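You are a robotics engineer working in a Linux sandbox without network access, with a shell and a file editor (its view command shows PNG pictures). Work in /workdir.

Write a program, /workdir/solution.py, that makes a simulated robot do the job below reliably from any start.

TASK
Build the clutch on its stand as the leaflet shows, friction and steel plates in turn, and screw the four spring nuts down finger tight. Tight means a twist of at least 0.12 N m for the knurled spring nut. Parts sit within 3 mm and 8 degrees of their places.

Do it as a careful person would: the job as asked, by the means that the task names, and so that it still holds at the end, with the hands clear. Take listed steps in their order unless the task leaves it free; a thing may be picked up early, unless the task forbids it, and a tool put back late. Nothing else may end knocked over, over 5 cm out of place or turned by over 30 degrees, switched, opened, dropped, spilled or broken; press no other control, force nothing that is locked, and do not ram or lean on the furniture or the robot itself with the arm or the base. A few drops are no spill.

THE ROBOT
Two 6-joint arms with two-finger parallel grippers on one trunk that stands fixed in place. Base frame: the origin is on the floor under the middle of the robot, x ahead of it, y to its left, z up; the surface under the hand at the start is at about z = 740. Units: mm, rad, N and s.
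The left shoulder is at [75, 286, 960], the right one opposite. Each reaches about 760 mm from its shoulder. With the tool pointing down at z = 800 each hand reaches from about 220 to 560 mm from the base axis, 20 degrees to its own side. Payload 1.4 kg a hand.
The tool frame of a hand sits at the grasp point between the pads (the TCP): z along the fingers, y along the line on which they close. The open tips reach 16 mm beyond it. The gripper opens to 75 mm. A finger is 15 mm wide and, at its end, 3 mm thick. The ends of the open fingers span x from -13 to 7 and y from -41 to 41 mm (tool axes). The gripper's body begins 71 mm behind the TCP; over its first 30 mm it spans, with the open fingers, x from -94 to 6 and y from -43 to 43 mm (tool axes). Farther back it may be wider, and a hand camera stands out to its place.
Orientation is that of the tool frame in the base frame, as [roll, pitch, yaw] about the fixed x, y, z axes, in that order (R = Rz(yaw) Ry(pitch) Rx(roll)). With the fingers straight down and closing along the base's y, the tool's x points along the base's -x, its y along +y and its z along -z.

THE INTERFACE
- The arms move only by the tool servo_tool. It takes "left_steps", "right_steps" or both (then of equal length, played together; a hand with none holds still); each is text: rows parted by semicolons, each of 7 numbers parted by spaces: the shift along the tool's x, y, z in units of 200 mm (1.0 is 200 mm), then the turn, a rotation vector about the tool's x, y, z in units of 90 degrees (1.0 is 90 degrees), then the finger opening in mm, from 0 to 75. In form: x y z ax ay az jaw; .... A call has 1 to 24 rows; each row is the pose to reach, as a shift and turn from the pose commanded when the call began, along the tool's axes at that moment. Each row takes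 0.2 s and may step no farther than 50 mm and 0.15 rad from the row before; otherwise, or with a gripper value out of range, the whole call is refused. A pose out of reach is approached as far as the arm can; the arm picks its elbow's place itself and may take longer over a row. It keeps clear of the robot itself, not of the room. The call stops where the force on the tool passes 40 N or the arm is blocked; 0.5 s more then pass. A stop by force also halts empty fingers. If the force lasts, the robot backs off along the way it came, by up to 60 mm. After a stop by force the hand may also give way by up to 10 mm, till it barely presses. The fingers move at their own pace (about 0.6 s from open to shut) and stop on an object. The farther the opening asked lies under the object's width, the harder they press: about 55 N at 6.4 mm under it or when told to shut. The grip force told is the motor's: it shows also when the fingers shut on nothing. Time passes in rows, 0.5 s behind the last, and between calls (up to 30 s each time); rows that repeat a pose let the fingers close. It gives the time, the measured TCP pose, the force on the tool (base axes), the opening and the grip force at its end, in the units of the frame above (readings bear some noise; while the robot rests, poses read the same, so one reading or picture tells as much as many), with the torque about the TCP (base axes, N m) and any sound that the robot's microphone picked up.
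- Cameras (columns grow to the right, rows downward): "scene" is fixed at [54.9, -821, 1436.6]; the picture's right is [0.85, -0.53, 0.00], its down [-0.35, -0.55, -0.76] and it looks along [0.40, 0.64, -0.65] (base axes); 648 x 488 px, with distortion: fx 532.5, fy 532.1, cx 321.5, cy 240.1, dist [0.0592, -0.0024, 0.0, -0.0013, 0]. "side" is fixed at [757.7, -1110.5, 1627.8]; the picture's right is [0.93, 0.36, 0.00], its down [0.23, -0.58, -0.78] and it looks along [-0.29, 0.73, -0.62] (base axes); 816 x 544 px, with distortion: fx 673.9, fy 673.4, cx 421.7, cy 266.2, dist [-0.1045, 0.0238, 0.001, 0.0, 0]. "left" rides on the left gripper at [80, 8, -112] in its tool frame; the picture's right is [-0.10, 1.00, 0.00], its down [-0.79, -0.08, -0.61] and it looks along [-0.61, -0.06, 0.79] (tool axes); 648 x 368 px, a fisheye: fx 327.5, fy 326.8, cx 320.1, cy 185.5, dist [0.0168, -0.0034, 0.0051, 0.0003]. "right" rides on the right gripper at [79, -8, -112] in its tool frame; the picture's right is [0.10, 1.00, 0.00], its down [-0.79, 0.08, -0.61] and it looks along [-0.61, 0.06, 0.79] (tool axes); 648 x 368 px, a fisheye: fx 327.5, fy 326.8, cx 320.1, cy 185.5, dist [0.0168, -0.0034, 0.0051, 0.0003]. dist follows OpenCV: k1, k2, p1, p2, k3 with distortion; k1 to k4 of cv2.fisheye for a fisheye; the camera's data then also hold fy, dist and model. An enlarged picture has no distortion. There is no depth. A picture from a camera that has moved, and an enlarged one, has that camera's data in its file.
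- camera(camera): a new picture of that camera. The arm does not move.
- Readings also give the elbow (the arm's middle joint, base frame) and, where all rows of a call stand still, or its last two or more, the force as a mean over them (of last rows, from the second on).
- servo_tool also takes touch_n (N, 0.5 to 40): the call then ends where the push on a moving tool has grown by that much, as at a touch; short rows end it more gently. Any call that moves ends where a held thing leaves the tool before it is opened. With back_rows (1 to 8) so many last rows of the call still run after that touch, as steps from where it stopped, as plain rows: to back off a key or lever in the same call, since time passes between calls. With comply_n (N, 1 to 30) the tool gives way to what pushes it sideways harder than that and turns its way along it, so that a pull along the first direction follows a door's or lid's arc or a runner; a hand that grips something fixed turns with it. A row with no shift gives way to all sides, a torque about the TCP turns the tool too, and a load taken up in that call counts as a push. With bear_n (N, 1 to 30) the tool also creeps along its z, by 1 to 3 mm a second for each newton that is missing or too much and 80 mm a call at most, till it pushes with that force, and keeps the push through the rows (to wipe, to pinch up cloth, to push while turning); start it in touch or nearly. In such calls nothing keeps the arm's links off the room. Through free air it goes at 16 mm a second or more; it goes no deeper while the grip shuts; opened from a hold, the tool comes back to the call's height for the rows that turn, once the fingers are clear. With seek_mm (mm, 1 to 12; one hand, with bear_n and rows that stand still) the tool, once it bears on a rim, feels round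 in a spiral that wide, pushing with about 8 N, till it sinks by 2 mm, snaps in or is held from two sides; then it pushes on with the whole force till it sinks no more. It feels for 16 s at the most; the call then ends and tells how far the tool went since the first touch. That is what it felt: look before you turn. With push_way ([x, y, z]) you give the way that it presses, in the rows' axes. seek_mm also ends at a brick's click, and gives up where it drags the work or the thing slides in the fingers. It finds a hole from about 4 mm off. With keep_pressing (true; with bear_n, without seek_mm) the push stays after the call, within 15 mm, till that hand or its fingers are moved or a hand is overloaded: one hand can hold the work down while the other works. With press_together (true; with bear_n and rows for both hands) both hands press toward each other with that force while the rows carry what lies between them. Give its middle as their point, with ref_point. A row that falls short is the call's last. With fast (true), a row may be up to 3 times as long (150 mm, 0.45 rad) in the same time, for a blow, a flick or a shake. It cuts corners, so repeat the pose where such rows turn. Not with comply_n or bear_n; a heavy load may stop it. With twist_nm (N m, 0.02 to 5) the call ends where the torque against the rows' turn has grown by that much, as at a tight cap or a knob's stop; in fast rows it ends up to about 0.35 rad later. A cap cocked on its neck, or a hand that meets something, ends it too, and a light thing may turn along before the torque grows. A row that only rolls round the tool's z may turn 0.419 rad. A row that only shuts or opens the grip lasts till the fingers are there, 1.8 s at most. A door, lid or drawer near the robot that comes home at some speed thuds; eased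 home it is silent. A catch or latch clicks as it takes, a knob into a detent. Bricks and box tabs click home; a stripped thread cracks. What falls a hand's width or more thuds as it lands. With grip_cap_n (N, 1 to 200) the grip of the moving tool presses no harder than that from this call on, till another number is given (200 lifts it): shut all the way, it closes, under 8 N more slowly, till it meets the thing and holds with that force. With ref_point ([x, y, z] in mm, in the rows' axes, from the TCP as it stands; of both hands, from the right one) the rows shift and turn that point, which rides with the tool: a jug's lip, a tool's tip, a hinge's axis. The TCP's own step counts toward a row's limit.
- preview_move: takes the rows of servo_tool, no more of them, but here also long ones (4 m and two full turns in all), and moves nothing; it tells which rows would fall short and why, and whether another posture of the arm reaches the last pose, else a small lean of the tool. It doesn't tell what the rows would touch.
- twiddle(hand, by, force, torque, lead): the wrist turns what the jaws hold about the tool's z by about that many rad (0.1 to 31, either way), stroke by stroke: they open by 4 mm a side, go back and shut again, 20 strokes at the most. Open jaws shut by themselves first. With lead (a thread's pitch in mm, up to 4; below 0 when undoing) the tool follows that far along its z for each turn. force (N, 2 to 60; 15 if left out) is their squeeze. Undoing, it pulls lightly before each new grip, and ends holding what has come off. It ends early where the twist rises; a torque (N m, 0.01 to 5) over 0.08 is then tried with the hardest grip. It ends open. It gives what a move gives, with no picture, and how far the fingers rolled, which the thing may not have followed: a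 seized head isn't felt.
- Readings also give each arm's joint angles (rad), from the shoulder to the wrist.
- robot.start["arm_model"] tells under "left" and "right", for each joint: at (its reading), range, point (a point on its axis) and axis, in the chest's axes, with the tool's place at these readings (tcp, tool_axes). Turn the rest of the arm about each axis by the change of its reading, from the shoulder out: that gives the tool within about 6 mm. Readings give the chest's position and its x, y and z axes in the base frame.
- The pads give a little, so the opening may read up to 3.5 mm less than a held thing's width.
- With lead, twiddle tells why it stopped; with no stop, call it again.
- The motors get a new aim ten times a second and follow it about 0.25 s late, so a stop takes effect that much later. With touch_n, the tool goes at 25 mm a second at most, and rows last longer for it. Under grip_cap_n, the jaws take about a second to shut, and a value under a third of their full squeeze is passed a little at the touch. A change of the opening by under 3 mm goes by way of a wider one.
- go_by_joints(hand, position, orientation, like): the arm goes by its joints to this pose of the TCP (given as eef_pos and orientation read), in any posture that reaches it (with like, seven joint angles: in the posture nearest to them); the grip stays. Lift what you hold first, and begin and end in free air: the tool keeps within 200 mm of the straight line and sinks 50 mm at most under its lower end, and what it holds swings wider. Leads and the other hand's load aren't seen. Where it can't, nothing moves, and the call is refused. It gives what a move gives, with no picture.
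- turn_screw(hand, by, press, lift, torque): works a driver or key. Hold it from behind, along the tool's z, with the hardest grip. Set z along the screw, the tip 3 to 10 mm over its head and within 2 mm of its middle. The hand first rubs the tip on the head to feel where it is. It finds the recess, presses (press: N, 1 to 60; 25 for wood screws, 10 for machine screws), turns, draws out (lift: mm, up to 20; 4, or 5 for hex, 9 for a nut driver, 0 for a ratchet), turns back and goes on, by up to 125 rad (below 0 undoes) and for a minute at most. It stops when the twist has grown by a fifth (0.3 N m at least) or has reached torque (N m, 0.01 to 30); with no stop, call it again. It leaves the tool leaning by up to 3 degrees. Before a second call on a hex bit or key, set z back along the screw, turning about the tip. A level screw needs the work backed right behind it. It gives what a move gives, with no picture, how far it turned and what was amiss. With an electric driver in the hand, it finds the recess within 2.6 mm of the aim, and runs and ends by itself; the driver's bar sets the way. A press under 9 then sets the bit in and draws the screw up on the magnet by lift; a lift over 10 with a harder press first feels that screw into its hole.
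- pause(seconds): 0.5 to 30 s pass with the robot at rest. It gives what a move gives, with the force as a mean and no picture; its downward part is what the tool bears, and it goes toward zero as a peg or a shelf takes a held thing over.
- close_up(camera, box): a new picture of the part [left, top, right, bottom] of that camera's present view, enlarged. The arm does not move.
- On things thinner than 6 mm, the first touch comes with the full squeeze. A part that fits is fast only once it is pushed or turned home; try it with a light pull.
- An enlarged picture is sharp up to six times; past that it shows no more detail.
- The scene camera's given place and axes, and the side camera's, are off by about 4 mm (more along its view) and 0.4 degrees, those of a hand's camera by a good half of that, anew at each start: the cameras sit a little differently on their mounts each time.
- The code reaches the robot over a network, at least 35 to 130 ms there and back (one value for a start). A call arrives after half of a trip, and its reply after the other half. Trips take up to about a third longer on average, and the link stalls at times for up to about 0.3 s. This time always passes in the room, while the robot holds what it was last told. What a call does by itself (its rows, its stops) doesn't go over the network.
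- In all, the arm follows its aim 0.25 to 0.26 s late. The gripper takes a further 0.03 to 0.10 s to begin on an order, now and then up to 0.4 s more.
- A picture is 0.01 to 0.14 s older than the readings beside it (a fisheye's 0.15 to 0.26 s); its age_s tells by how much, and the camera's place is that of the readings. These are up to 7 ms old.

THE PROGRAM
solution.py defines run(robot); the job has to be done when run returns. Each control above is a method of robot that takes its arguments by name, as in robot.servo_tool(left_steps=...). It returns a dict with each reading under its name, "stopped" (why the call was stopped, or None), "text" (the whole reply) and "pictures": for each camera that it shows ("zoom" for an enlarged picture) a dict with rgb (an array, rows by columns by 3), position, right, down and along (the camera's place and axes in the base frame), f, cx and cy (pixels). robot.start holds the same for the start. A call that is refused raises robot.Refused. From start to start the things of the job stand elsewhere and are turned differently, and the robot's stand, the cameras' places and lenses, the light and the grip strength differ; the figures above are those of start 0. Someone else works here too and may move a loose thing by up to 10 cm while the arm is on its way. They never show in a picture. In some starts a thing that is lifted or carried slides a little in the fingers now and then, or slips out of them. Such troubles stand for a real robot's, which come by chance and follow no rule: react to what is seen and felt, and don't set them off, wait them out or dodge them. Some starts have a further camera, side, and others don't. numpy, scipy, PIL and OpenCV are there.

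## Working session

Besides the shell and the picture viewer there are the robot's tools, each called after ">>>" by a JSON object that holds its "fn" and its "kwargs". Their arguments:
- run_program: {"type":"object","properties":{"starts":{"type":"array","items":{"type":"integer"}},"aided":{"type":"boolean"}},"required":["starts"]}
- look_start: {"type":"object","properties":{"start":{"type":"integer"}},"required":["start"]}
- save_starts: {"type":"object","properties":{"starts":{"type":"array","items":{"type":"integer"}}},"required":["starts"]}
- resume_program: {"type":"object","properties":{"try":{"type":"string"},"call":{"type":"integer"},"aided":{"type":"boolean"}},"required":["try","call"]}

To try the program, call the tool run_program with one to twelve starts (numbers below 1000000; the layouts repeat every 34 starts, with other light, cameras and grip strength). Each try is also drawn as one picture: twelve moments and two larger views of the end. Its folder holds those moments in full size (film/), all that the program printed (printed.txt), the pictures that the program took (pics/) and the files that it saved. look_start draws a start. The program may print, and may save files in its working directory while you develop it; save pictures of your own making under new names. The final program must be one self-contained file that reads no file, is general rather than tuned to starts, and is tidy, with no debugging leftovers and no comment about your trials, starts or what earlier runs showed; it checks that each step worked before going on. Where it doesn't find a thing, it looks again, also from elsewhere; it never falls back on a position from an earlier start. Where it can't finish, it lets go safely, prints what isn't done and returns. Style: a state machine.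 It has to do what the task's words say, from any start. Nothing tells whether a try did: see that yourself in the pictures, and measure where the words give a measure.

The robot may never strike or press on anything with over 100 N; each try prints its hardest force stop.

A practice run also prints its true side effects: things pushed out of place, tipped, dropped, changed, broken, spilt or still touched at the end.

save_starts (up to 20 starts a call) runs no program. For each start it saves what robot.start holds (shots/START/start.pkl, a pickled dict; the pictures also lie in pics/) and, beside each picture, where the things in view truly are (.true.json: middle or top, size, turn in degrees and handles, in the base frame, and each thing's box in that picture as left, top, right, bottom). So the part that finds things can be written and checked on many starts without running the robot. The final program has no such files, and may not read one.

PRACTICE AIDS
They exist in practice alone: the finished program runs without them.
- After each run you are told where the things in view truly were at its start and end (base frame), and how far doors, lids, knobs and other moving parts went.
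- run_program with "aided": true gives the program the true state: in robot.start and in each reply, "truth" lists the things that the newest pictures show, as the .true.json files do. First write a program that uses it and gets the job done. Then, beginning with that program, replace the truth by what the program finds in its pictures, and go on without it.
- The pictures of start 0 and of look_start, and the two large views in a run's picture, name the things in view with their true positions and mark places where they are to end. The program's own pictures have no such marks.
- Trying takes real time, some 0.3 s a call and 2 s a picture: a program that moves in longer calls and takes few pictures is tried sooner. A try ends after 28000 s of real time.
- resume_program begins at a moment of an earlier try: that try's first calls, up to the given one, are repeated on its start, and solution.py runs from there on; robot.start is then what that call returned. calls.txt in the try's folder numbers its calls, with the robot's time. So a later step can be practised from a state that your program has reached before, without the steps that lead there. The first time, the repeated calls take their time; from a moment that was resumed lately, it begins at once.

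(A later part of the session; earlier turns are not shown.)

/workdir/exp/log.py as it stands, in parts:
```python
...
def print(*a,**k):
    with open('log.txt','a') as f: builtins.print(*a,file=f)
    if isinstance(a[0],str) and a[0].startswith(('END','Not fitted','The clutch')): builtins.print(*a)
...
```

```bash
cd /workdir; cat src/c_vision.py src/f_finding.py
```

```text
# ---------------------------------------------------------------------------
# Vision: fitting shapes to the edges in a picture.
# ---------------------------------------------------------------------------

def eye_of(picture):
    axes = np.array([picture["right"], picture["down"], picture["along"]], float).T
    return pose(picture["position"], rot(rotvec(axes)))


class View:
    """An undistorted picture and the pose of its camera.

    Solids may stand in the way: the hand, blockers that are roughly known, and neighbours
    that are known exactly.
    """

    def __init__(self, picture, eye, hand):
        self.eye, self.hand, self.blockers, self.neighbours = eye, hand, [], []
        self.f, self.centre = picture["f"], np.array([picture["cx"], picture["cy"]])
        self.rgb = cv2.GaussianBlur(picture["rgb"].astype(np.float32), (0, 0), 0.8)
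        self.tone = 8 * np.sqrt(self.rgb + 6)
        self.size = np.array(self.rgb.shape[1::-1])
        self.maps, self.traces = {}, []

    def project(self, points):
        local = (np.atleast_2d(points) - self.eye[:3, 3]) @ self.eye[:3, :3]
        return self.f * local[:, :2] / np.maximum(local[:, 2:], 1e-3) + self.centre

    def rays(self, pixels):
        flat = (np.atleast_2d(pixels) - self.centre) / self.f
        return np.c_[flat, np.ones(len(flat))] @ self.eye[:3, :3].T

    def at_height(self, pixels, z):
        rays = self.rays(pixels)
        return self.eye[:3, 3] + rays * (z - self.eye[2, 3]) / np.minimum(rays[:, 2:], -1e-3)

    def scale(self, point):
        """Pixels to the mm at a point."""
        return self.f / max((point - self.eye[:3, 3]) @ self.eye[:3, 2], 1)

    def inside(self, pixels, margin=4):
        return ((pixels > margin) & (pixels < self.size - 1 - margin)).all(1)

    def shows(self, points, others=()):
        seen = self.inside(self.project(points))
        for solids, skin in ((self.hand + self.blockers, -1.2), (self.neighbours + list(others), Shape.SKIN)):
            for shape, T in solids:
                back = inv(T)
                seen[seen] = ~shape.hides(carry(back, self.eye[:3, 3]), carry(back, points[seen]), skin)
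        return seen

    def silhouette(self, points):
        """The mask of the convex hull of the points."""
        mask = np.zeros(self.size[::-1], np.uint8)
        return cv2.fillConvexPoly(mask, cv2.convexHull(self.project(points).clip(-9999, 9999).astype(np.int32)), 1) > 0

    def sample(self, image, pixels):
        pixels = pixels.astype(np.float32)
        return cv2.remap(image, pixels[..., 0], pixels[..., 1], cv2.INTER_LINEAR, borderMode=cv2.BORDER_REPLICATE)

    def trace(self, body, T):
        """Points on the edges in view of a body at T, and points just ahead of them, in the body's frame.

        For a body of many shapes, this is worked out only once for poses that look nearly alike.
        """
        for known, pixels, pairs in self.traces:
            if known is body and np.abs(self.project(carry(T, pairs[0])) - pixels).max() < 7:
                return pairs
        solids, pairs = [(shape, T @ local) for shape, local in body], []
        for k, (shape, place) in enumerate(solids):
            edge, tangent = shape.edges(carry(inv(place), self.eye[:3, 3]))
            seen = self.shows(carry(place, edge), solids[:k] + solids[k + 1:])
            pairs.append(carry(body[k][1], [edge[seen], edge[seen] + 0.01 * tangent[seen]]))
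        pairs = np.concatenate(pairs, 1)
        if len(body) > 2 and pairs.size:
            self.traces.append((body, self.project(carry(T, pairs[0])), pairs))
        return pairs

    def outline(self, body, T):
        """Edges in view of a body (shapes with their poses in its frame) at T: points, pixels, normals."""
        points, ahead = carry(T, self.trace(body, T))
        pixels = self.project(points)
        along = unit(self.project(ahead) - pixels)
        return points, pixels, np.c_[along[:, 1], -along[:, 0]]

    def nearest_edges(self, pixels, normals, reach):
        """Along each normal: the offset of the likeliest edge, and its strength."""
        span = int(np.ceil(reach)) + 2
        steps = np.arange(-span, span + 1)
        line = pixels[:, None] + steps[:, None] * normals[:, None]
        aside = 1.5 * normals[:, None, ::-1] * (1, -1)
        profile = sum(self.sample(self.tone, line + k * aside) for k in (-1, 0, 1)) / 3
        slope = norm(profile[:, 2:] - profile[:, :-2], axis=2)
        a, b, c = slope[:, :-2], slope[:, 1:-1], slope[:, 2:]
        strength = b / (b + 12) * ((b >= a) & (b >= c) & (b > 2.5))
        best = (strength * np.exp(-1.5 * (steps[2:-2] / reach) ** 2)).argmax(1)
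        a, b, c, strength = (m[np.arange(len(best)), best] for m in (a, b, c, strength))
        return steps[2:-2][best] + 0.5 * (a - c) / np.minimum(a - 2 * b + c, -1e-6) * (strength > 0), strength

    def edge_maps(self, shrink):
        """For eight directions, how strong an edge runs near each pixel of the shrunken picture."""
        if shrink not in self.maps:
            small = cv2.resize(self.tone, None, fx=1 / shrink, fy=1 / shrink, interpolation=cv2.INTER_AREA)
            gx, gy = cv2.Sobel(small, -1, 1, 0) / 4, cv2.Sobel(small, -1, 0, 1) / 4
            maps = np.array([norm(np.cos(a) * gx + np.sin(a) * gy, axis=2) for a in np.arange(8) * np.pi / 8])
            maps = np.maximum(maps - 0.7 * np.roll(maps, 4, 0) - 1, 0)
            self.maps[shrink] = np.array([cv2.GaussianBlur(m / (m + 12), (0, 0), 0.9) for m in maps], np.float32)
        return self.maps[shrink]


class Fit:
    """A pose found in a picture; match tells how well the shape's edges are borne out."""

    def __init__(self, T, match=0.0, count=0):
        self.T, self.match, self.count = T, match, count


def refine(view, body, T, expected, doubt, reaches):
    """Draws the body's edges onto the picture's edges. doubt: mm along and degrees about x, y, z."""
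    prior = np.diag(1 / (np.array(doubt, float) * [1, 1, 1, DEG, DEG, DEG]) ** 2)
    for reach in reaches:
        points, pixels, normals = view.outline(body, T)
        if len(points) < 12:
            return Fit(T)
        offset, strength = view.nearest_edges(pixels, normals, reach)
        local, goal = carry(inv(T), points), pixels + offset[:, None] * normals
        for width in np.maximum(0.7, reach * np.array([0.7, 0.5, 0.4, 0.3])):
            points = carry(T, local)
            pixels = view.project(points)
            depth = (points - view.eye[:3, 3]) @ view.eye[:3, 2]
            pull = np.c_[view.f * normals, -(normals * (pixels - view.centre)).sum(1)] @ view.eye[:3, :3].T
            pull /= depth[:, None]
            error, J = ((pixels - goal) * normals).sum(1), np.c_[pull, np.cross(points - T[:3, 3], pull)]
            weight = strength / (1 + (error / width) ** 2) ** 2 * min(1, 150 / len(error)) / width ** 2
            slope = J.T @ (weight * error) + prior @ step_to(expected, T)
            T = nudged(T, -np.linalg.solve(J.T @ (J * weight[:, None]) + prior, slope))
    return Fit(T, float(np.mean(strength * np.exp(-0.5 * error ** 2))), len(error))


def scan(view, body, guesses, span, grain, peaks=1):
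    """Slides each guess over the picture by up to span mm, in steps of grain mm; best first."""
    scale = view.scale(guesses[0][:3, 3])
    shrink = max(1.0, round(2 * grain * scale) / 2)
    reach = int(np.ceil(span * scale / shrink))
    maps = np.pad(view.edge_maps(shrink), ((0, 0), (reach + 1,) * 2, (reach + 1,) * 2))
    windows = np.lib.stride_tricks.sliding_window_view(maps, (2 * reach + 1,) * 2, (1, 2))
    results = []
    for T in guesses:
        _, pixels, normals = view.outline(body, T)
        if len(pixels) < 12:
            continue
        some = slice(None, None, len(pixels) // 400 + 1)
        u, v = np.round((pixels[some] + 0.5) / shrink + 0.5).astype(int).T
        direction = np.round(np.arctan2(normals[some, 1], normals[some, 0]) * 8 / np.pi).astype(int) % 8
        score = windows[direction, v, u].mean(0)
        for _ in range(peaks):
            row, column = np.unravel_index(score.argmax(), score.shape)
            middle = view.project(T[:3, 3]) + shrink * np.array([column - reach, row - reach])
            place = view.eye[:3, 3] + view.rays(middle)[0] * view.f / view.scale(T[:3, 3])
            results.append(Fit(pose(place, T[:3, :3]), score.max(), len(pixels)))
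            score[max(row - 2, 0):row + 3, max(column - 2, 0):column + 3] = 0
    return sorted(results, key=lambda fit: -fit.match)


def best_of(fits):
    return max(fits, key=lambda fit: fit.match)


def locate(view, body, expected, doubt, span, turns=(0,), grain=0.8, tries=5):
    """Finds a body within span mm across the line of sight, and within its doubt in depth."""
    sight = unit(expected[:3, 3] - view.eye[:3, 3])
    depths = np.arange(-(doubt[2] // 1.5), doubt[2] // 1.5 + 1) * 2.5
    guesses = [pose(sight * depth) @ expected @ spin(turn) for depth in depths for turn in turns]
    starts = [fit.T for fit in scan(view, body, guesses, span, grain, 2)[:tries]] or [expected]
    fit = best_of(refine(view, body, T, pose(expected[:3, 3], T[:3, :3]), doubt, (7, 4, 2.5)) for T in starts)
    return refine(view, body, fit.T, expected @ spin(yaw_of(inv(expected) @ fit.T)), doubt, (3, 2, 2))


# ---------------------------------------------------------------------------
# Finding things: the board, the leaflet and the loose parts in a picture.
# ---------------------------------------------------------------------------

UNSEEN_LEAFLET = pose((115, 0, TABLE_TOP)), 440  # where it may be, at the worst


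def register(view, body, pivot, doubt, span, grain=0.8, least=0.2):
    """Corrects the view's camera pose by a body whose place is known. Tells the correction and the fit."""
    fit = locate(view, [(shape, pose(-pivot) @ T) for shape, T in body], pose(pivot), doubt, span, grain=grain, tries=3)
    correction = pose(pivot) @ inv(fit.T) if fit.match > least else ORIGIN
    view.eye = correction @ view.eye
    view.hand, view.blockers = ([(shape, correction @ T) for shape, T in solids] for solids in (view.hand, view.blockers))
    return correction, fit


def tints(rgb):
    """The logarithms of red to green and of blue to green, and of green."""
    red, green, blue = np.moveaxis(np.log(rgb + 4), -1, 0)
    return red - green, blue - green, green


def from_above(view, xs, ys, z):
    """The picture laid out on a level grid, and where the grid is in sight."""
    points = np.stack(np.broadcast_arrays(xs[:, None], ys, z), -1)
    flat = points.reshape(-1, 3)
    return view.sample(view.rgb, view.project(flat).reshape(len(xs), -1, 2)), view.shows(flat).reshape(len(xs), -1)


def find_leaflet(views):
    """The pose of the middle of the leaflet's foot and half its width, from where table turns to paper."""
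    xs, ys, feet = np.arange(98.0, 280, 2), np.arange(-450.0, 450, 6), []
    for view in views:
        rgb, seen = from_above(view, xs, ys, TABLE_TOP)
        red, blue, level = tints(rgb)
        grey = seen & (abs(red) < 0.13) & (abs(blue) < 0.15)
        step = grey[6:] & grey[:-6] & (level[6:] - level[:-6] > 0.25)
        feet += [(xs[column.argmax() + 5], y) for column, y in zip(step.T, ys) if column.any()]
    if len(feet) < 20:
        return None
    feet = np.array(feet)
    lines = [carry(spin(-yaw), np.c_[feet, 0 * feet[:, 0]]) for yaw in range(-30, 31)]
    votes = np.array([(abs(p[:, :1] - xs) < 3.5).sum(0) for p in lines])
    k, column = np.unravel_index(votes.argmax(), votes.shape)
    x, y, _ = lines[k][abs(lines[k][:, 0] - xs[column]) < 5].T
    ends = np.percentile(y, (2, 98))
    return spin(k - 30) @ pose((np.median(x) - 2, ends.mean(), TABLE_TOP)), np.ptp(ends) / 2 + 30


def on_bench(room, point):
    behind, aside = room.behind_leaflet(point) if room.leaflet else (-1, 0)
    return beside(BOARD, point) < 110 and point[0] > BOARD[0] - BOARD[2] - 55 and (behind < 4 or aside > 0)


def circles(view, room):
    """Places where the picture shows a circle as big as one of the large parts."""
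    xs, ys, z = np.arange(-340.0, 240, 2), np.arange(-560.0, 560, 2), BOARD_TOP + 6
    rgb, seen = from_above(view, xs, ys, z)
    tone = 8 * np.sqrt(rgb + 6)
    gx, gy = cv2.Sobel(tone, -1, 0, 1) / 4, cv2.Sobel(tone, -1, 1, 0) / 4
    slope = np.sqrt((gx ** 2 + gy ** 2).sum(2))
    weight = cv2.erode(seen.astype(np.float32), None) / (slope + 1) / (slope + 12)
    dx, dy = np.mgrid[-32:33, -32:33] * 2.0
    angle, score = 2 * np.arctan2(dy, dx), 0
    for radius in (49.5, 58):
        band = np.exp(-0.5 * ((np.hypot(dx, dy) - radius) / 1.8) ** 2)
        parts = ((gx ** 2 - gy ** 2, np.cos(angle)), (2 * gx * gy, np.sin(angle)))
        score = np.maximum(score, sum(cv2.filter2D(g.sum(2) * weight, -1, band * k / band.sum()) for g, k in parts))
    rows, columns = np.nonzero((score == cv2.dilate(score, np.ones((41, 41)))) & (score > 0.2))
    places = [np.array([xs[i], ys[j], z]) for i, j in zip(rows, columns)]
    return [place for place in places if on_bench(room, place) and norm(place[:2]) > 70]


def looks_like(view, part):
    """Whether the part's rim has the colour of its kind, and its middle is solid or open as it should be."""
    a = np.arange(0, 2 * np.pi, 0.1)
    woody = []
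    for radius in (44, 24):
        points = carry(part.T, np.c_[radius * np.cos(a), radius * np.sin(a), 3 + 0 * a])
        points = points[view.shows(points)]
        if len(points) < 12:
            return False
        woody.append(np.median(tints(view.sample(view.rgb, view.project(points)[None]))[0]) > 0.1)
    return woody[0] == (part.kind is FRICTION_PLATE) and (part.kind in PLATES or not woody[1])


def large_parts(view, room):
    parts = []
    for place in circles(view, room):
        rough = []
        for kind in (BASKET, HUB, PRESSURE_PLATE) + PLATES:
            guess = pose((*place[:2], floor_at(place) + 5 * (kind in PLATES)))
            fits = scan(view, alone(kind.shape), [guess @ spin(a) for a in range(0, kind.period, 5)], 22, 1.5)
            rough += [Part(kind, fit.T, fit.match) for fit in fits[:1] if looks_like(view, Part(kind, fit.T))]
        found = []
        for part in sorted(rough, key=lambda part: -part.match)[:2]:
            expected = rested(view, part, floor_at(part.middle) + 5 * (part.kind in PLATES))
            fit = locate(view, alone(part.kind.shape), expected, [5, 5, 4, 1, 1, 5], 5, (-3, 3), 1, 3)
            found.append(Part(part.kind, pose(fit.T[:3, 3]) @ spin(yaw_of(fit.T)), fit.match))
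        if found and best_of(found).match > 0.28:
            parts.append(best_of(found))
    return parts


def rested(view, part, floor):
    """The part's pose after sliding along the line of sight till its lowest point is at floor."""
    sight = part.middle - view.eye[:3, 3]
    return pose(sight * (floor - part.skin[:, 2].min()) / sight[2]) @ part.T


def support(kind, middle, leaning):
    """The height of what a small part with its middle there would rest on."""
    if beside(Room.BASE, middle) < 0:
        return 0
    if kind is WASHER and norm(middle[:2] - PEDESTAL[:2]) < 20:
        return PEDESTAL[5]
    return BOARD_TOP if beside(BOARD, middle) < (-2 if leaning else 3) else TABLE_TOP


def attitudes(kind, view, pixel):
    """The ways in which a small part seen at a pixel may rest: its pose, doubt and handicap."""
    ways = [(0, 0, 0.5, 0)] + [(0, 180, 0.5, 0.02)] * (kind is PIN)
    if kind is not WASHER:
        ways += [(yaw, 76 if kind is PIN else 90, 1, 0.02) for yaw in range(0, 360 if kind is PIN else 180, 20)]
    ways += [(yaw, 35, 10, 0.05) for yaw in range(0, 360, 45) if kind is not PIN]
    for yaw, tilt, lean, handicap in ways:
        centred = spin(yaw) @ pose(R=rot(EY * tilt * DEG)) @ pose(-EZ * kind.height / 2)
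        for floor in (TABLE_TOP, BOARD_TOP, PEDESTAL[5], 0):
            middle = view.at_height(pixel, floor - carry(centred, kind.skin)[:, 2].min())[0]
            if support(kind, middle, lean > 1) == floor:
                yield pose(middle) @ centred, [6, 6, 1.5, lean, lean, 10], handicap


def explain(view, kinds, blob, clear):
    """The small part that best accounts for a patch of colour."""
    def merit(kind, fit, handicap):
        skin = carry(fit.T, kind.skin)
        hidden = TRAY.hides(view.eye[:3, 3], skin + 2 * EZ)
        hull = view.silhouette(skin if hidden.all() else skin[~hidden]) & clear
        return (fit.match + (hull & blob).sum() / (hull | blob).sum()) / 2 - handicap

    guesses = [(merit(kind, fit, handicap), kind, fit.T, expected, doubt, handicap)
               for kind in kinds for expected, doubt, handicap in attitudes(kind, view, np.argwhere(blob).mean(0)[::-1])
               for fit in scan(view, alone(kind.shape), [expected], 7, 0.5)]
    guesses.sort(key=lambda guess: -guess[0])
    parts = []
    for _, kind, T, expected, doubt, handicap in guesses[:5] + [guess for guess in guesses[5:] if not guess[5]]:
        fit = refine(view, alone(kind.shape), T, expected, doubt, (5, 3, 2))
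        parts.append(Part(kind, fit.T, merit(kind, fit, handicap)))
    return best_of(parts) if parts else None


def colour_masks(view, scale):
    """For each colour of small part: its kinds, where the picture shows it, and whether larger things have it too."""
    red, blue, level = tints(view.rgb)
    small = cv2.resize((level * 40).astype(np.uint8), None, fx=0.25, fy=0.25, interpolation=cv2.INTER_AREA)
    shade = cv2.resize(cv2.medianBlur(small, 2 * int(7 * scale) + 1), tuple(view.size)) / 40 - level
    return [([NUT], blue - red > 0.55, False),
            ([SPRING, BUSH], (blue < -0.6) & (red < 0.35 - blue / 5), False),
            ([BEARING], (red > 0.36) & (blue > -0.7) & (red + blue / 2 > 0.2), True),
            ([PIN, WASHER], (shade > 0.9) | (shade > 0.4) & (red < 0.1) & (blue > -0.12), True)]


def small_parts(view, room, large):
    def disc(radius):
        return cv2.getStructuringElement(cv2.MORPH_ELLIPSE, (2 * int(radius * scale) + 1,) * 2)

    def outside(solids, margin):
        masks = [view.silhouette(points) for points in solids]
        return cv2.dilate(np.any(masks, 0).astype(np.uint8), disc(margin)) == 0

    scale = view.scale(view.at_height(view.size * (0.5, 0.3), BOARD_TOP)[0])
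    clear = outside([carry(T, shape.creases[:, :3]) for shape, T in view.hand[:2]], 1.5)
    parts = []
    for kinds, mask, common in colour_masks(view, scale):
        covers = [part.skin for part in room.built if common or part.kind in kinds]
        if common:
            covers += [part.skin for part in large + parts] + [cuboid(*Room.BASE), cuboid(*BLOCK)]
        if covers:
            mask &= outside(covers, 3)
        mask = cv2.morphologyEx((mask & clear).astype(np.uint8), cv2.MORPH_CLOSE, disc(1.2))
        cv2.drawContours(mask, cv2.findContours(mask, cv2.RETR_EXTERNAL, cv2.CHAIN_APPROX_SIMPLE)[0], -1, 1, -1)
        count, labels = cv2.connectedComponents(cv2.morphologyEx(mask, cv2.MORPH_OPEN, disc(3.5)))
        for blob in [labels == k for k in range(1, count)]:
            while blob.any():
                place = view.at_height(np.argwhere(blob).mean(0)[::-1], BOARD_TOP)[0]
                if not on_bench(room, place) or not 90 < blob.sum() / view.scale(place) ** 2 < 1800:
                    break
                part = explain(view, kinds, blob, clear)
                if part is None or part.match < 0.35 or not view.silhouette(part.skin)[blob].any():
                    break
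                parts.append(part)
                rest = blob & ~view.silhouette(part.skin)
                blob = cv2.morphologyEx(rest.astype(np.uint8), cv2.MORPH_OPEN, disc(3.5)) > 0
    return parts


def plain(view, part):
    """Whether the picture could not miss the part, were it there."""
    return view.scale(part.middle) > 2 and view.shows(part.skin).mean() > 0.8


def detect(view, room):
    """The loose parts in a picture. The less of a part is in sight, and the farther off, the less it counts."""
    view.neighbours = []
    large = large_parts(view, room)
    view.neighbours = room.fixture
    small = small_parts(view, room, large + [part for part in room.loose if part.kind.large and not plain(view, part)])
    view.neighbours = []
    for part in large + small:
        part.match *= (0.5 + view.shows(part.skin).mean() / 2) * min(1, view.scale(part.middle) / 1.4) ** 0.3
    return large + small


def distinct(parts):
    """The likeliest of the parts, such that no two are in one place."""
    kept = []
    for part in sorted(parts, key=lambda part: -part.match):
        if all(norm((part.middle - other.middle)[:2]) > 0.8 * (part.kind.radius + other.kind.radius)
               or part.kind.large != other.kind.large and {part.kind, other.kind}.isdisjoint((PIN, BEARING))
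               for other in kept):
            kept.append(part)
    return kept
```

```bash
cd /workdir; cut -c1-220 runs/036_start29/log.txt | tail -90
```

```text
   L343 glance<survey m=0.41 n=587 [-5.8 -2.6 -0.7 -0.5  0.8  0.1] 
   L343 found steel_plate[  13. -360.   -8.] t0 y15 m0.45
   L345 glance<survey m=0.44 n=335 [-2.4 -3.8 -0.3 -0.7  0.2  0.1] 
   L345 found steel_plate[  14. -360.   -7.] t0 y15 m0.39
   known spring[-249. -197.  -16.] t0 y5 m0.72; spring[-41. 136.  -6.] t0 y2 m0.70; spring[-253.  258.  -16.] t0 y-1 m0.69; spring_nut[-145.  -91.  -10.] t0 y-9 m0.69; spring_nut[-77.  98. -11.] t0 y-8 m0.64; spring_nut[
[345] t526 w761 #3 CHOOSE 
Choose: no hub is seen within reach
[345] t526 w761 #3 SURVEY 
   L347 glance<survey m=0.38 n=479 [-0.8  1.7 -1.   0.3  0.9  0.2] 
   L347 found spring[-250. -102.  -19.] t90 y-3 m0.58
   L349 glance<survey m=0.29 n=1340 [-1.9 -0.3 -1.2  0.6  0.4  0.3] 
   L349 found 
   L351 glance<survey m=0.25 n=1544 [ 4.8 -0.2  1.5  0.5 -0.3  0.2] 
   L351 found pressure_plate[  35. -148.   -6.] t0 y22 m0.43
   L353 glance<survey m=0.43 n=296 [-2.  -1.7 -0.3 -0.3  0.2 -0.1] 
   L353 found 
   L355 glance<survey m=0.31 n=979 [-3.3 -1.6 -0.5 -0.4  0.7 -0.1] 
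   L355 found steel_plate[  14. -360.   -9.] t0 y0 m0.39
   L357 glance<survey m=0.40 n=596 [-2.7 -0.8  0.6 -0.4  1.1 -0.1] 
   L357 found 
   L359 glance<survey m=0.41 n=499 [-3.9 -2.7 -2.1 -0.3 -0.5  0.3] 
   L359 found 
   L361 glance<survey m=0.41 n=590 [-4.5 -2.8 -1.  -0.5  0.8  0.1] 
   L361 found steel_plate[  13. -360.   -8.] t0 y15 m0.44
   L363 glance<survey m=0.44 n=338 [-2.7 -3.3 -0.8 -0.7  0.6  0.2] 
   L363 found steel_plate[  13. -360.   -7.] t0 y15 m0.41
   L366 glance<survey m=0.39 n=437 [-1.4 -0.8 -0.8 -0.4  1.3 -0.3] 
   L366 found 
   L368 glance<survey m=0.29 n=1186 [-1.7  0.5 -0.   0.1  0.1  0.1] 
   L368 found 
   L370 glance<survey m=0.23 n=1591 [ 0.  -0.1  2.3  0.  -0.  -0.2] 
   L370 found spring_nut[ 21. 122. -10.] t0 y5 m0.61; spring[-40. 136.  -6.] t0 y5 m0.69
   L372 glance<survey m=0.38 n=572 [-2.8  0.8  0.   0.2  0.7 -0.3] 
   L372 found friction_plate[ 13. 215.  -7.] t0 y-0 m0.36; spring_nut[ 21. 123. -10.] t0 y-6 m0.61; spring[-40. 136.  -6.] t0 y-3 m0.70
   L374 glance<survey m=0.31 n=934 [-4.5  2.   0.  -0.   0.6 -0.5] 
   L374 found 
   L376 glance<survey m=0.38 n=439 [-2.1  2.8 -0.4 -0.4  0.3 -0.5] 
   L376 found 
   L378 glance<survey m=0.41 n=456 [-3.5  3.5 -0.5  0.1  0.4 -0.4] 
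   L378 found 
   L380 glance<survey m=0.41 n=648 [-4.6  2.6 -0.2  0.2  0.5 -0.5] 
   L380 found 
   L382 glance<survey m=0.41 n=414 [-2.   2.7 -0.6  0.3  0.6 -0.4] 
   L382 found friction_plate[ 13. 360.  -7.] t0 y-0 m0.35
   known spring[-249. -197.  -16.] t0 y5 m0.72; spring[-40. 136.  -6.] t0 y-3 m0.70; spring[-253.  258.  -16.] t0 y-1 m0.69; spring_nut[-145.  -91.  -10.] t0 y-9 m0.69; spring_nut[-77.  98. -11.] t0 y-8 m0.64; spring_nut
[382] t582 w837 #3 CHOOSE 
Choose: no hub is seen within reach
[382] t582 w837 #3 SURVEY 
   L384 glance<survey m=0.40 n=386 [-2.2  1.5 -0.6 -0.2  0.2 -0.3] 
   L384 found 
   L386 glance<survey m=0.28 n=1261 [-1.6  0.1 -0.3  0.1  0.1  0.1] 
   L386 found 
   L388 glance<survey m=0.23 n=1618 [ 1.3  0.2  2.6 -0.1 -0.1  0.1] 
   L388 found spring_nut[ 21. 122. -11.] t0 y6 m0.61
   L390 glance<survey m=0.38 n=573 [-2.6  0.5  0.2 -0.   0.7 -0.3] 
   L390 found friction_plate[ 13. 215.  -7.] t0 y-0 m0.35; spring[-40. 136.  -6.] t0 y-2 m0.69
   L392 glance<survey m=0.32 n=848 [-4.2  1.6  0.2 -0.1  0.6 -0.5] 
   L392 found 
   L394 glance<survey m=0.38 n=460 [-2.6  2.3 -0.1 -0.2  0.5 -0.3] 
   L394 found 
   L396 glance<survey m=0.40 n=457 [-3.2  3.5 -0.5  0.1  0.3 -0.4] 
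   L396 found 
   L398 glance<survey m=0.41 n=650 [-4.7  2.8 -0.2  0.2  0.5 -0.5] 
   L398 found 
   L400 glance<survey m=0.41 n=396 [-2.2  2.7  0.1  0.3  0.3 -0.5] 
   L400 found friction_plate[ 14. 360.  -7.] t0 y0 m0.34
   L403 glance<survey m=0.39 n=488 [-0.4  1.8 -0.7  0.5  0.9  0.2] 
   L403 found 
   L405 glance<survey m=0.29 n=1378 [-2.1 -0.9 -1.2  0.5  0.4  0.4] 
   L405 found 
   L407 glance<survey m=0.24 n=1519 [ 0.  -1.3 -0.2  0.2  0.4  0.2] 
   L407 found 
   L409 glance<survey m=0.43 n=310 [-1.4 -1.7 -0.5 -0.1  0.2  0. ] 
   L409 found 
   L411 glance<survey m=0.31 n=991 [-4.2 -1.5 -0.4 -0.3  0.7  0.1] 
   L411 found 
   L413 glance<survey m=0.41 n=576 [-2.2 -1.3  0.5 -0.2  1.   0.3] 
   L413 found 
   L415 glance<survey m=0.41 n=490 [-4.3 -2.3 -2.9 -0.  -0.6  0.4] 
   L415 found 
   L417 glance<survey m=0.42 n=592 [-4.5 -3.  -0.4 -0.5  0.7  0.2] 
   L417 found steel_plate[-143. -360.   -7.] t0 y0 m0.55; steel_plate[  13. -360.   -8.] t0 y15 m0.45
   L419 glance<survey m=0.43 n=337 [-3.4 -3.3 -0.2 -0.6  0.2  0.1] 
   L419 found steel_plate[  14. -360.   -8.] t0 y15 m0.40
   known spring[-249. -197.  -16.] t0 y5 m0.72; spring[-253.  258.  -16.] t0 y-1 m0.69; spring[-40. 136.  -6.] t0 y-2 m0.69; spring_nut[-145.  -91.  -10.] t0 y-9 m0.69; spring_nut[-77.  98. -11.] t0 y-8 m0.64; spring_nut
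[419] t637 w910 #3 CHOOSE 
Choose: no hub is seen within reach
[419] t637 w910 #3 FINISH 
Not fitted: hub, friction plate, steel plate, friction plate, steel plate, friction plate, pressure plate, release bearing, spring, spring, spring, spring, spring nut, spring nut, spring nut, spring nut, lifter pin.
END built 3 calls 420 t 640 wall 912 cpu 159
```

```bash
cd /workdir; cat > lg <<'E'
#!/bin/bash
# lg run from to [width]: log lines between calls, without the survey's
python3 - "$@" <<'P'
import sys,re
run=sys.argv[1]; a=int(sys.argv[2]) if len(sys.argv)>2 else 0; b=int(sys.argv[3]) if len(sys.argv)>3 else 99999; W=int(sys.argv[4]) if len(sys.argv)>4 else 170
n=0; survey=False
for l in open('/workdir/runs/%s/log.txt'%run):
    m=re.match(r'\s*\[(\d+)\]|\s*L(\d+)',l)
    if m: n=int(m.group(1) or m.group(2))
    if l.startswith('['): survey='SURVEY' in l
    elif survey and l.startswith('   '): continue
    if 'CHOOSE' in l: continue
    if a<=n<=b: print(re.sub(r' +',' ',l.rstrip()).replace('[ ','[')[:W])
P
E
cat > st <<'E'
#!/bin/bash
# st runs...: only the troubles and the ends
for r in "$@"; do echo "== $r"; python3 - $r <<'P'
import sys,re
n='';out=[]
for l in open('/workdir/runs/%s/log.txt'%sys.argv[1]):
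    if l.startswith('['): n=' '.join(l.split()[:1]+l.split()[3:4])
    if l.startswith('[') and 'STAGE' in l: out.append(n+' stage')
    elif 'stopped' in l and 'twist' not in l or 'SLID' in l or re.match('[A-Z]',l): out.append(n+' '+l.strip()[:110])
print('; '.join(out))
P
done
E
chmod +x lg st; ./st 036_start{0,1,2,5,7,13,20,29}; ./lg 036_start29 150 262
```

```text
== 036_start0
[110] #1 Fit: the basket does not come to rest over its place; [167] #1 stage; [263] #3 SLID; [340] #5 Check: the steel plate is not seated; [347] #5 Choose: no steel plate is seen within reach; [349] #5 Choose: no steel plate is seen within reach; [351] #5 Choose: no steel plate is seen within reach; [353] #5 Choose: no steel plate is seen within reach; [355] #5 Choose: no steel plate is seen within reach; [355] #5 Not fitted: steel plate, friction plate, steel plate, friction plate, pressure plate, release bearing, spring,; [355] #5 END built 5 calls 356 t 565 wall 742 cpu 70
== 036_start1
[52] #0 [87] stopped: stopped in row 5 (left hand): the force on the tool passed its limit at 40 N (the readings are f; [52] #0 Fit: stopped in row 5 (left hand): the force on the tool passed its limit at 40 N (the readings are from after; [89] #0 stage; [154] #0 Check: the clutch is not to be seen; [160] #1 Pick: the basket is not where it was; [212] #2 Fit: the thrust washer does not go in; [276] #2 stage; [418] #5 Check: the steel plate is not seated; [425] #5 Choose: no steel plate is seen within reach; [427] #5 Choose: no steel plate is seen within reach; [429] #5 Choose: no steel plate is seen within reach; [431] #5 Choose: no steel plate is seen within reach; [433] #5 Choose: no steel plate is seen within reach; [433] #5 Not fitted: steel plate, friction plate, steel plate, friction plate, pressure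 plate, release bearing, spring,; [433] #5 END built 5 calls 434 t 739 wall 960 cpu 98
== 036_start2
[97] #1 stage; [272] #5 Check: the steel plate is not seated; [278] #5 Choose: no steel plate is seen within reach; [280] #5 Choose: no steel plate is seen within reach; [282] #5 Choose: no steel plate is seen within reach; [284] #5 Choose: no steel plate is seen within reach; [286] #5 Choose: no steel plate is seen within reach; [286] #5 Not fitted: steel plate, friction plate, steel plate, friction plate, pressure plate, release bearing, spring,; [286] #5 END built 5 calls 287 t 479 wall 649 cpu 69
== 036_start5
[247] #5 Check: the steel plate is not seated; [253] #5 Choose: no steel plate is seen within reach; [255] #5 Choose: no steel plate is seen within reach; [257] #5 Choose: no steel plate is seen within reach; [259] #5 Choose: no steel plate is seen within reach; [261] #5 Choose: no steel plate is seen within reach; [261] #5 Not fitted: steel plate, friction plate, steel plate, friction plate, pressure plate, release bearing, spring,; [261] #5 END built 5 calls 262 t 425 wall 579 cpu 62
== 036_start7
[243] #5 Check: the steel plate is not seated; [250] #5 Choose: no steel plate is seen within reach; [252] #5 Choose: no steel plate is seen within reach; [254] #5 Choose: no steel plate is seen within reach; [256] #5 Choose: no steel plate is seen within reach; [258] #5 Choose: no steel plate is seen within reach; [258] #5 Not fitted: steel plate, friction plate, steel plate, friction plate, pressure plate, release bearing, spring,; [258] #5 END built 5 calls 259 t 455 wall 631 cpu 70
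== 036_start13
[51] #0 Choose: no bush is seen within reach; [76] #0 stage; [98] #0 stage; [242] #3 Check: the hub is not seated; [334] #5 Check: the steel plate is not seated; [340] #5 Choose: no steel plate is seen within reach; [342] #5 Choose: no steel plate is seen within reach; [344] #5 Choose: no steel plate is seen within reach; [346] #5 Choose: no steel plate is seen within reach; [348] #5 Choose: no steel plate is seen within reach; [348] #5 Not fitted: steel plate, friction plate, steel plate, friction plate, pressure plate, release bearing, spring,; [348] #5 END built 5 calls 349 t 567 wall 761 cpu 88
== 036_start20
[57] #0 stage; [160] #2 Fit: the thrust washer does not go in; [226] #2 stage; [340] #5 SLID; [368] #5 Check: the steel plate is not to be seen in its place; [444] #5 Check: the steel plate is not seated; [476] #5 Check: the steel plate is not seated; [507] #5 Check: the steel plate is not seated; [527] #5 SLID; [527] #5 SLID; [546] #5 Check: the steel plate is not seated; [553] #5 Pick: the fingers missed the steel plate; [566] #5 Pick: the fingers missed the steel plate; [580] #5 Pick: the fingers missed the steel plate; [592] #5 Pick: the fingers missed the steel plate; [604] #5 Pick: the steel plate has slipped out; [617] #5 Not fitted: steel plate, friction plate, steel plate, friction plate, pressure plate, release bearing, spring,; [617] #5 END built 5 calls 618 t 1054 wall 1477 cpu 125
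== 036_start29
[45] #0 Choose: no bush is seen within reach; [92] #1 SLID; [167] #3 SLID; [224] #3 Check: the hub is not to be seen in its place; [271] #3 Choose: no hub is seen within reach; [308] #3 Choose: no hub is seen within reach; [345] #3 Choose: no hub is seen within reach; [382] #3 Choose: no hub is seen within reach; [419] #3 Choose: no hub is seen within reach; [419] #3 Not fitted: hub, friction plate, steel plate, friction plate, steel plate, friction plate, pressure plate, rel; [419] #3 END built 3 calls 420 t 640 wall 912 cpu 159
[150] t233 w313 #2 CHECK
 L152 see_site<check m=0.29 n=1379 [-0.2 0.5 2. -0.3 0. -0. ]
 mate basket [array([0.1, -0.1, -0.1])] [array([0.1, -0.3, 0.1])] TRUE [0. -1. 9.5] y-90 t0
 L152 placed m=0.49 n=138 [0.2 0.2 -0.3 0.5 -0.6 -0. ] TRUE [0. 0. 28.1] y-87 t0
[152] t235 w316 #3 LOOK left hub[-145. -215. 11.] t0 y0 m0.41 r25 yaw -45 tilt 50 w62 TRUE [-143. -215. -16.2] y-90 t0
 L154 look<advance m=0.23 n=630 [-0.2 2.7 4.3 -0.3 -0.1 0.1]
 L154 found hub[-143. -218. 11.] t0 y-0 m0.40
[154] t238 w321 #3 PICK left hub[-143. -218. 11.] t0 y-0 m0.40 r25 yaw -45 tilt 50 w62 TRUE [-143. -215. -16.2] y-90 t0
 L157 home_on_part<take m=0.43 n=439 [-0.7 -1.4 0.4 -0.1 0.3 0.1]
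 L160 home_on_part<take m=0.34 n=717 [-0.2 0.1 0.7 -0.1 -0.1 0. ]
 sink left 0.3 [0.8 -0.5 1.2]
 L167 hold [-0.7 0.1 -0.5 -0.4 -0.2 -0.2] tilt 2.5 open 60.9 sq 50 TRUE [-148. -206. 7.8] y-90 t3
[167] t260 w341 #3 FIT
 L170 hold [-0.3 0.6 -6.6 0.3 0.1 0.2] tilt 0.6 open 61.0 sq 48 TRUE [80. 84. 57.8] y-89 t1
 L171 see_site<fit m=0.33 n=1382 [0.4 0.2 2. 0. -0.1 0. ] held [79.5 85.2 58.2] TRUE [80. 84. 57.8] y-89 t1
 mate basket [array([0. , -0.1, 0. ])] [array([0.1, -0.3, 0.1])] TRUE [0. -1. 9.5] y-90 t0
 L178 line_up<enter m=0.32 n=311 [-0.6 -2. 1.1 0.1 0.2 -0. ] held [1.7 1.6 42.1] TRUE [2. 1. 38.8] y-90 t1
 SLID
 L179 hold [0. 0.1 -3.9 0.6 0.3 -0.2] tilt 0.4 open 61.0 sq 49 TRUE [3. 1. 38.8] y-90 t1
 L181 line_up<enter m=0.32 n=278 [-0.2 0.7 -0.3 0.1 0.2 -0.1] held [0.2 -0.6 40. ] TRUE [1. -1. 39.8] y-90 t0
 lined up [0. 0. 39.] [0.2 -0.6 1. -0.2 -0.1 -0. ]
 sink left -1.5 [-1.1 1.3 -1.4]
 L184 enter<fit m=0.30 n=414 [-0. 0.1 -0.4 -0. 0. -0. ] held [-1.1 0.2 31.9] TRUE [0. 0. 31.8] y-90 t1
 sink left 6.2 [-2.8 1.7 2.6]
 L192 line_up<enter m=0.31 n=256 [0.4 -0.4 0.4 -0.1 -0. -0.1] held [0.7 -1.1 41.3] TRUE [0. -1. 41.8] y-90 t6
 lined up [0.9 -0.9 39. ] [-0.2 -0.2 2.3 -0. -0.2 -0. ]
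 sink left 1.8 [-0.1 0.2 -0.6]
 L195 enter<fit m=0.27 n=355 [-0.2 0.6 -0.3 0.1 0. -0.1] held [0.1 -0.8 35.1] TRUE [0. -1. 34.8] y-90 t7
 sink left 6.5 [-3.5 2.2 2.7]
 L203 line_up<enter m=0.30 n=252 [0.9 0.7 0.5 -0.1 0.1 -0. ] held [-1.2 -0.2 43.2] TRUE [-2. 0. 43.8] y-90 t7
 L205 line_up<enter m=0.31 n=252 [-0.8 -1.1 -0.2 0.1 0. -0.1] held [0.8 1.3 44.3] TRUE [0. 2. 44.8] y-90 t7
 L207 line_up<enter m=0.32 n=261 [0.2 -0. 0.2 -0. -0. -0. ] held [0.9 1.5 43.1] TRUE [0. 2. 42.8] y-90 t7
 L209 line_up<enter m=0.32 n=266 [-0.3 0.5 -0. -0. 0.1 -0. ] held [0.4 0.2 42.2] TRUE [0. 1. 42.8] y-90 t7
 lined up [-0.9 0.9 39. ] [1.3 -0.7 3.2 -0.2 -0.3 -0.1]
 sink left 2.0 [-1.9 0.8 -1.6]
 L212 enter<fit m=0.30 n=350 [-0.1 -0.1 -0.6 -0. 0. -0.1] held [-0.5 0.3 35.6] TRUE [-1. 1. 35.8] y-91 t8
 L216 line_up<enter m=0.31 n=259 [0.3 0.2 0.5 -0. -0.1 0. ] held [1.8 -0.7 42.3] TRUE [1. 0. 42.8] y-90 t7
 lined up [0.9 0.9 39. ] [0.9 -1.6 3.3 -0.4 -0.5 0.1]
 sink left 1.6 [-1.4 0.2 0.6]
 L219 enter<fit m=0.29 n=359 [0.2 0.1 -0.4 0. -0. 0. ] held [-0.3 -0.3 35. ] TRUE [0. 0. 34.8] y-91 t8
 sink left 3.7 [-4.3 2.9 1.9]
 let go at [1.9 -2.5 25.6] tilt 1 [0.6 0.1 0.9]
[224] t346 w470 #3 CHECK
 L226 see_site<check m=0.18 n=1718 [-0.3 0.1 1.8 0.2 0.1 -0. ]
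 mate basket [array([-0. , -0.1, -0.5])] [array([0.1, -0.4, -0.4])] TRUE [0. -1. 9.5] y-90 t0
 L226 placed m=0.22 n=705 [-0.1 0. 6.2 1.6 2.3 -0.6] TRUE [2. -2. 25.8] y-91 t7
 L228 see_site<check m=0.17 n=1516 [-0.4 0.9 2.5 -0.2 0. 0. ]
 mate basket [array([-0. , 0.1, 0.1])] [array([0.1, -0.4, -0.3])] TRUE [0. -1. 9.5] y-90 t0
 L228 placed m=0.16 n=673 [1. -0.3 5.2 0.9 0.8 -0.9] TRUE [2. -2. 25.8] y-91 t7
 L230 see_site<check m=0.18 n=1541 [-0.8 -0.7 1.3 0.1 -0.2 -0.1]
 mate basket [array([-0. , 0. , -0.2])] [array([0. , -0.4, -0.5])] TRUE [0. -1. 9.5] y-90 t0
 L230 placed m=0.21 n=684 [-0.3 0.5 6.9 0.5 2.4 -0.7] TRUE [2. -2. 25.8] y-91 t7
Check: the hub is not to be seen in its place
[230] t355 w486 #3 RECOVER
[230] t355 w486 #3 SURVEY
```

```bash
cd /workdir; ./lg 036_start0 110 168 150; echo; ./lg 036_start1 44 90 190
```

```text
 L110 hold [-0.3 0.1 -0.3 -0.1 -0.1 -0.1] tilt 2.7 open 30.9 sq 51 TRUE [-155. 223. 19.5] y-90 t3
[110] t165 w236 #1 FIT
 L113 hold [-0. 0. -0. 0. 0. 0.] tilt 1.1 open 30.9 sq 50 TRUE [-72. -53. 69.5] y-105 t1
 L114 see_site<fit m=0.44 n=505 [-0.6 -0.1 1.4 -0.3 0.3 0.1] held [-73. -52.7 69.2] TRUE [-72. -53. 69.5] y-105 t1
 L122 line_up<enter m=0.33 n=125 [-0.2 1. 1.7 0.3 -0.3 -0. ] held [-0.6 0.9 25.5] TRUE [0. 1. 26.5] y-105 t0
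 L124 line_up<enter m=0.36 n=99 [0.1 -0.6 -1.6 0.1 0.1 0. ] held [0.9 0.8 34.2] TRUE [1. 1. 33.5] y-105 t0
 L126 line_up<enter m=0.36 n=93 [-1. -0. -0.3 0.2 0.1 0. ] held [1.8 0.9 32.9] TRUE [2. 1. 32.5] y-105 t0
 L128 line_up<enter m=0.35 n=102 [0.2 -0.8 0.5 0. 0. -0. ] held [0.1 1.1 32.3] TRUE [0. 1. 31.5] y-105 t0
 L130 line_up<enter m=0.36 n=97 [-0.2 -0.1 -0.1 -0. -0. 0. ] held [1.1 0.1 31.5] TRUE [1. 0. 31.5] y-105 t0
 lined up [0. 0. 28.5] [1.1 0.1 3. -0.5 -0.4 0.1]
 sink left 1.2 [-5. 4.3 -3.4]
 L133 enter<fit m=0.36 n=124 [-0.9 0.9 -2.4 0.1 0.2 -0. ] held [0.1 0.8 26.1] TRUE [0. 1. 23.5] y-105 t1
 L138 line_up<enter m=0.31 n=95 [2. -0.6 0.2 0.2 -0.1 0.1] held [1. -1.3 36. ] TRUE [1. -2. 34.5] y-105 t0
 L140 line_up<enter m=0.37 n=113 [-0.4 0.4 2.1 -0.1 -0. -0. ] held [0.4 -0.4 26.7] TRUE [1. -1. 26.5] y-105 t2
 L142 line_up<enter m=0.38 n=103 [-0.7 -0.9 -0.3 -0.1 0. 0. ] held [2.7 -1.8 28.9] TRUE [3. -2. 28.5] y-105 t1
 L144 line_up<enter m=0.38 n=108 [0.4 0.6 0.1 -0. -0.1 -0.1] held [2.7 -1.8 28. ] TRUE [3. -2. 27.5] y-104 t2
 L146 line_up<enter m=0.36 n=121 [0.1 -0.1 0.6 -0.1 0. 0. ] held [-0.3 -0.2 25. ] TRUE [0. -1. 24.5] y-104 t3
 L148 line_up<enter m=0.38 n=87 [-0.2 -0.4 -0.1 -0. -0.1 0. ] held [0.5 -2. 36.7] TRUE [1. -2. 36.5] y-104 t2
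 L150 line_up<enter m=0.39 n=80 [0.6 0.4 -0.6 0. 0.1 0. ] held [3.3 -3.2 40.6] TRUE [3. -4. 40.5] y-104 t1
 L152 line_up<enter m=0.32 n=102 [-0.8 0.6 0.2 -0.1 0.1 -0.1] held [3.3 -2.3 27.8] TRUE [2. -1. 27.5] y-104 t3
 L154 line_up<enter m=0.36 n=121 [1. -0. 0.1 0.1 -0.1 0. ] held [0.8 -1. 26. ] TRUE [1. -1. 25.5] y-104 t3
 L156 line_up<enter m=0.39 n=77 [-0.1 -0.7 -0.1 0.1 0.1 -0. ] held [4.2 -2.1 39.9] TRUE [4. -3. 39.5] y-104 t2
 L158 line_up<enter m=0.34 n=128 [-0.9 0.2 0.2 0. -0.1 0. ] held [-0.2 -0.2 23.1] TRUE [0. -1. 22.5] y-104 t5
 L160 line_up<enter m=0.36 n=114 [-0.7 -0.2 -0.1 0.1 0. 0. ] held [0.7 1.2 28.5] TRUE [1. 1. 28.5] y-104 t5
 L162 line_up<enter m=0.35 n=82 [1.9 0. -0.3 0. 0.1 -0.1] held [4.2 -4.2 44.5] TRUE [4. -5. 44.5] y-104 t4
 L164 line_up<enter m=0.33 n=143 [-0.7 0.5 0.2 -0.1 -0.1 0.1] held [0.4 0.6 20.8] TRUE [1. 0. 20.5] y-104 t6
Fit: the basket does not come to rest over its place
[165] t244 w337 #1 RECOVER
[167] t247 w340 #1 STAGE
 let go at [-117.8 177.6 -10.9] tilt 1 [-1.1 0.3 -3.3]

 L44 home_on_part<take m=0.37 n=333 [1.6 -1.9 -0.8 -0.1 0.2 0. ]
 L46 home_on_part<take m=0.32 n=327 [-1. -0.6 0.2 -0.3 -0.2 0. ]
 sink left -0.2 [0.6 -0.4 0.5]
 L52 hold [0.2 0.5 -0.3 0.3 0.2 0. ] tilt 0.5 open 22.8 sq 49 TRUE [-48. 103. 26.9] y83 t0
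[52] t88 w128 #0 FIT
 L55 hold [0.4 -0.2 -0.1 -0. -0. -0. ] tilt 0.6 open 22.8 sq 49 TRUE [-3. 2. 48.] y72 t1
 L56 see_site<fit m=0.42 n=283 [0.4 -0.4 3.1 -0.4 -0.3 0. ] held [-1.8 1.3 48.4] TRUE [-3. 2. 48.] y72 t1
 L59 line_up<enter m=0.40 n=252 [-0.9 0.2 -0.1 0.1 0.1 0. ] held [2.3 -0.7 43.5] TRUE [1. 0. 43.] y72 t1
 L61 line_up<enter m=0.38 n=253 [-0.8 -1. -0.6 0. 0.1 -0.1] held [-0.2 1.5 39.4] TRUE [-1. 2. 39.] y72 t0
 L63 line_up<enter m=0.38 n=256 [1. 1. 0.9 -0.1 -0.1 -0. ] held [0.5 -1.6 42.6] TRUE [0. -1. 42.] y72 t1
 L65 line_up<enter m=0.41 n=254 [-0.5 -1. -0.3 0.1 0.1 -0. ] held [1.1 -0.3 46.5] TRUE [1. 0. 47.] y72 t1
 lined up [0. 0. 39.] [1.1 -0.3 7.5 -0.2 -0.4 -0. ]
 sink left 1.8 [0.9 0. 0.8]
 L68 enter<fit m=0.40 n=261 [0. 0.7 -0.3 0.1 0.4 0. ] held [0.2 0. 35.1] TRUE [0. 1. 35.] y72 t0
 sink left 15.3 [-6.1 4.9 8.9]
 L76 line_up<enter m=0.40 n=252 [0.4 0.2 0.5 -0.1 -0.3 0. ] held [2.8 -1.6 43.7] TRUE [2. -1. 43.] y72 t1
 L78 line_up<enter m=0.39 n=254 [0.4 0.2 -0.1 0.1 0.4 0. ] held [0.5 -1.1 41.9] TRUE [0. -1. 42.] y72 t0
 L80 line_up<enter m=0.39 n=255 [0. -0.2 0.4 0. 0.1 0. ] held [1.1 -1.1 43.3] TRUE [1. -1. 43.] y72 t0
 L82 line_up<enter m=0.41 n=252 [-0.2 -0.2 -0.4 0. -0.1 -0. ] held [2.9 -1.6 45.3] TRUE [2. -1. 45.] y72 t1
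 lined up [1.2 -0.6 39. ] [1.8 -1. 6.3 -0.5 -0.6 -0. ]
 sink left -0.9 [-1. 0.8 0.5]
 L84 enter<fit m=0.41 n=242 [-0.3 0.3 0.2 -0.1 -0. -0. ] held [0.4 0.2 31.9] TRUE [0. 1. 31.9] y72 t1
 [87] stopped: stopped in row 5 (left hand): the force on the tool passed its limit at 40 N (the readings are from after the stop); the commanded pose is now the measured one
Fit: stopped in row 5 (left hand): the force on the tool passed its limit at 40 N (the readings are from after the stop); the commanded pose is now the measured one
[87] t141 w204 #0 RECOVER
[89] t145 w209 #0 STAGE
 let go at [-165. -0. -15.1] tilt 0 [-1.9 1.6 0.8]
```

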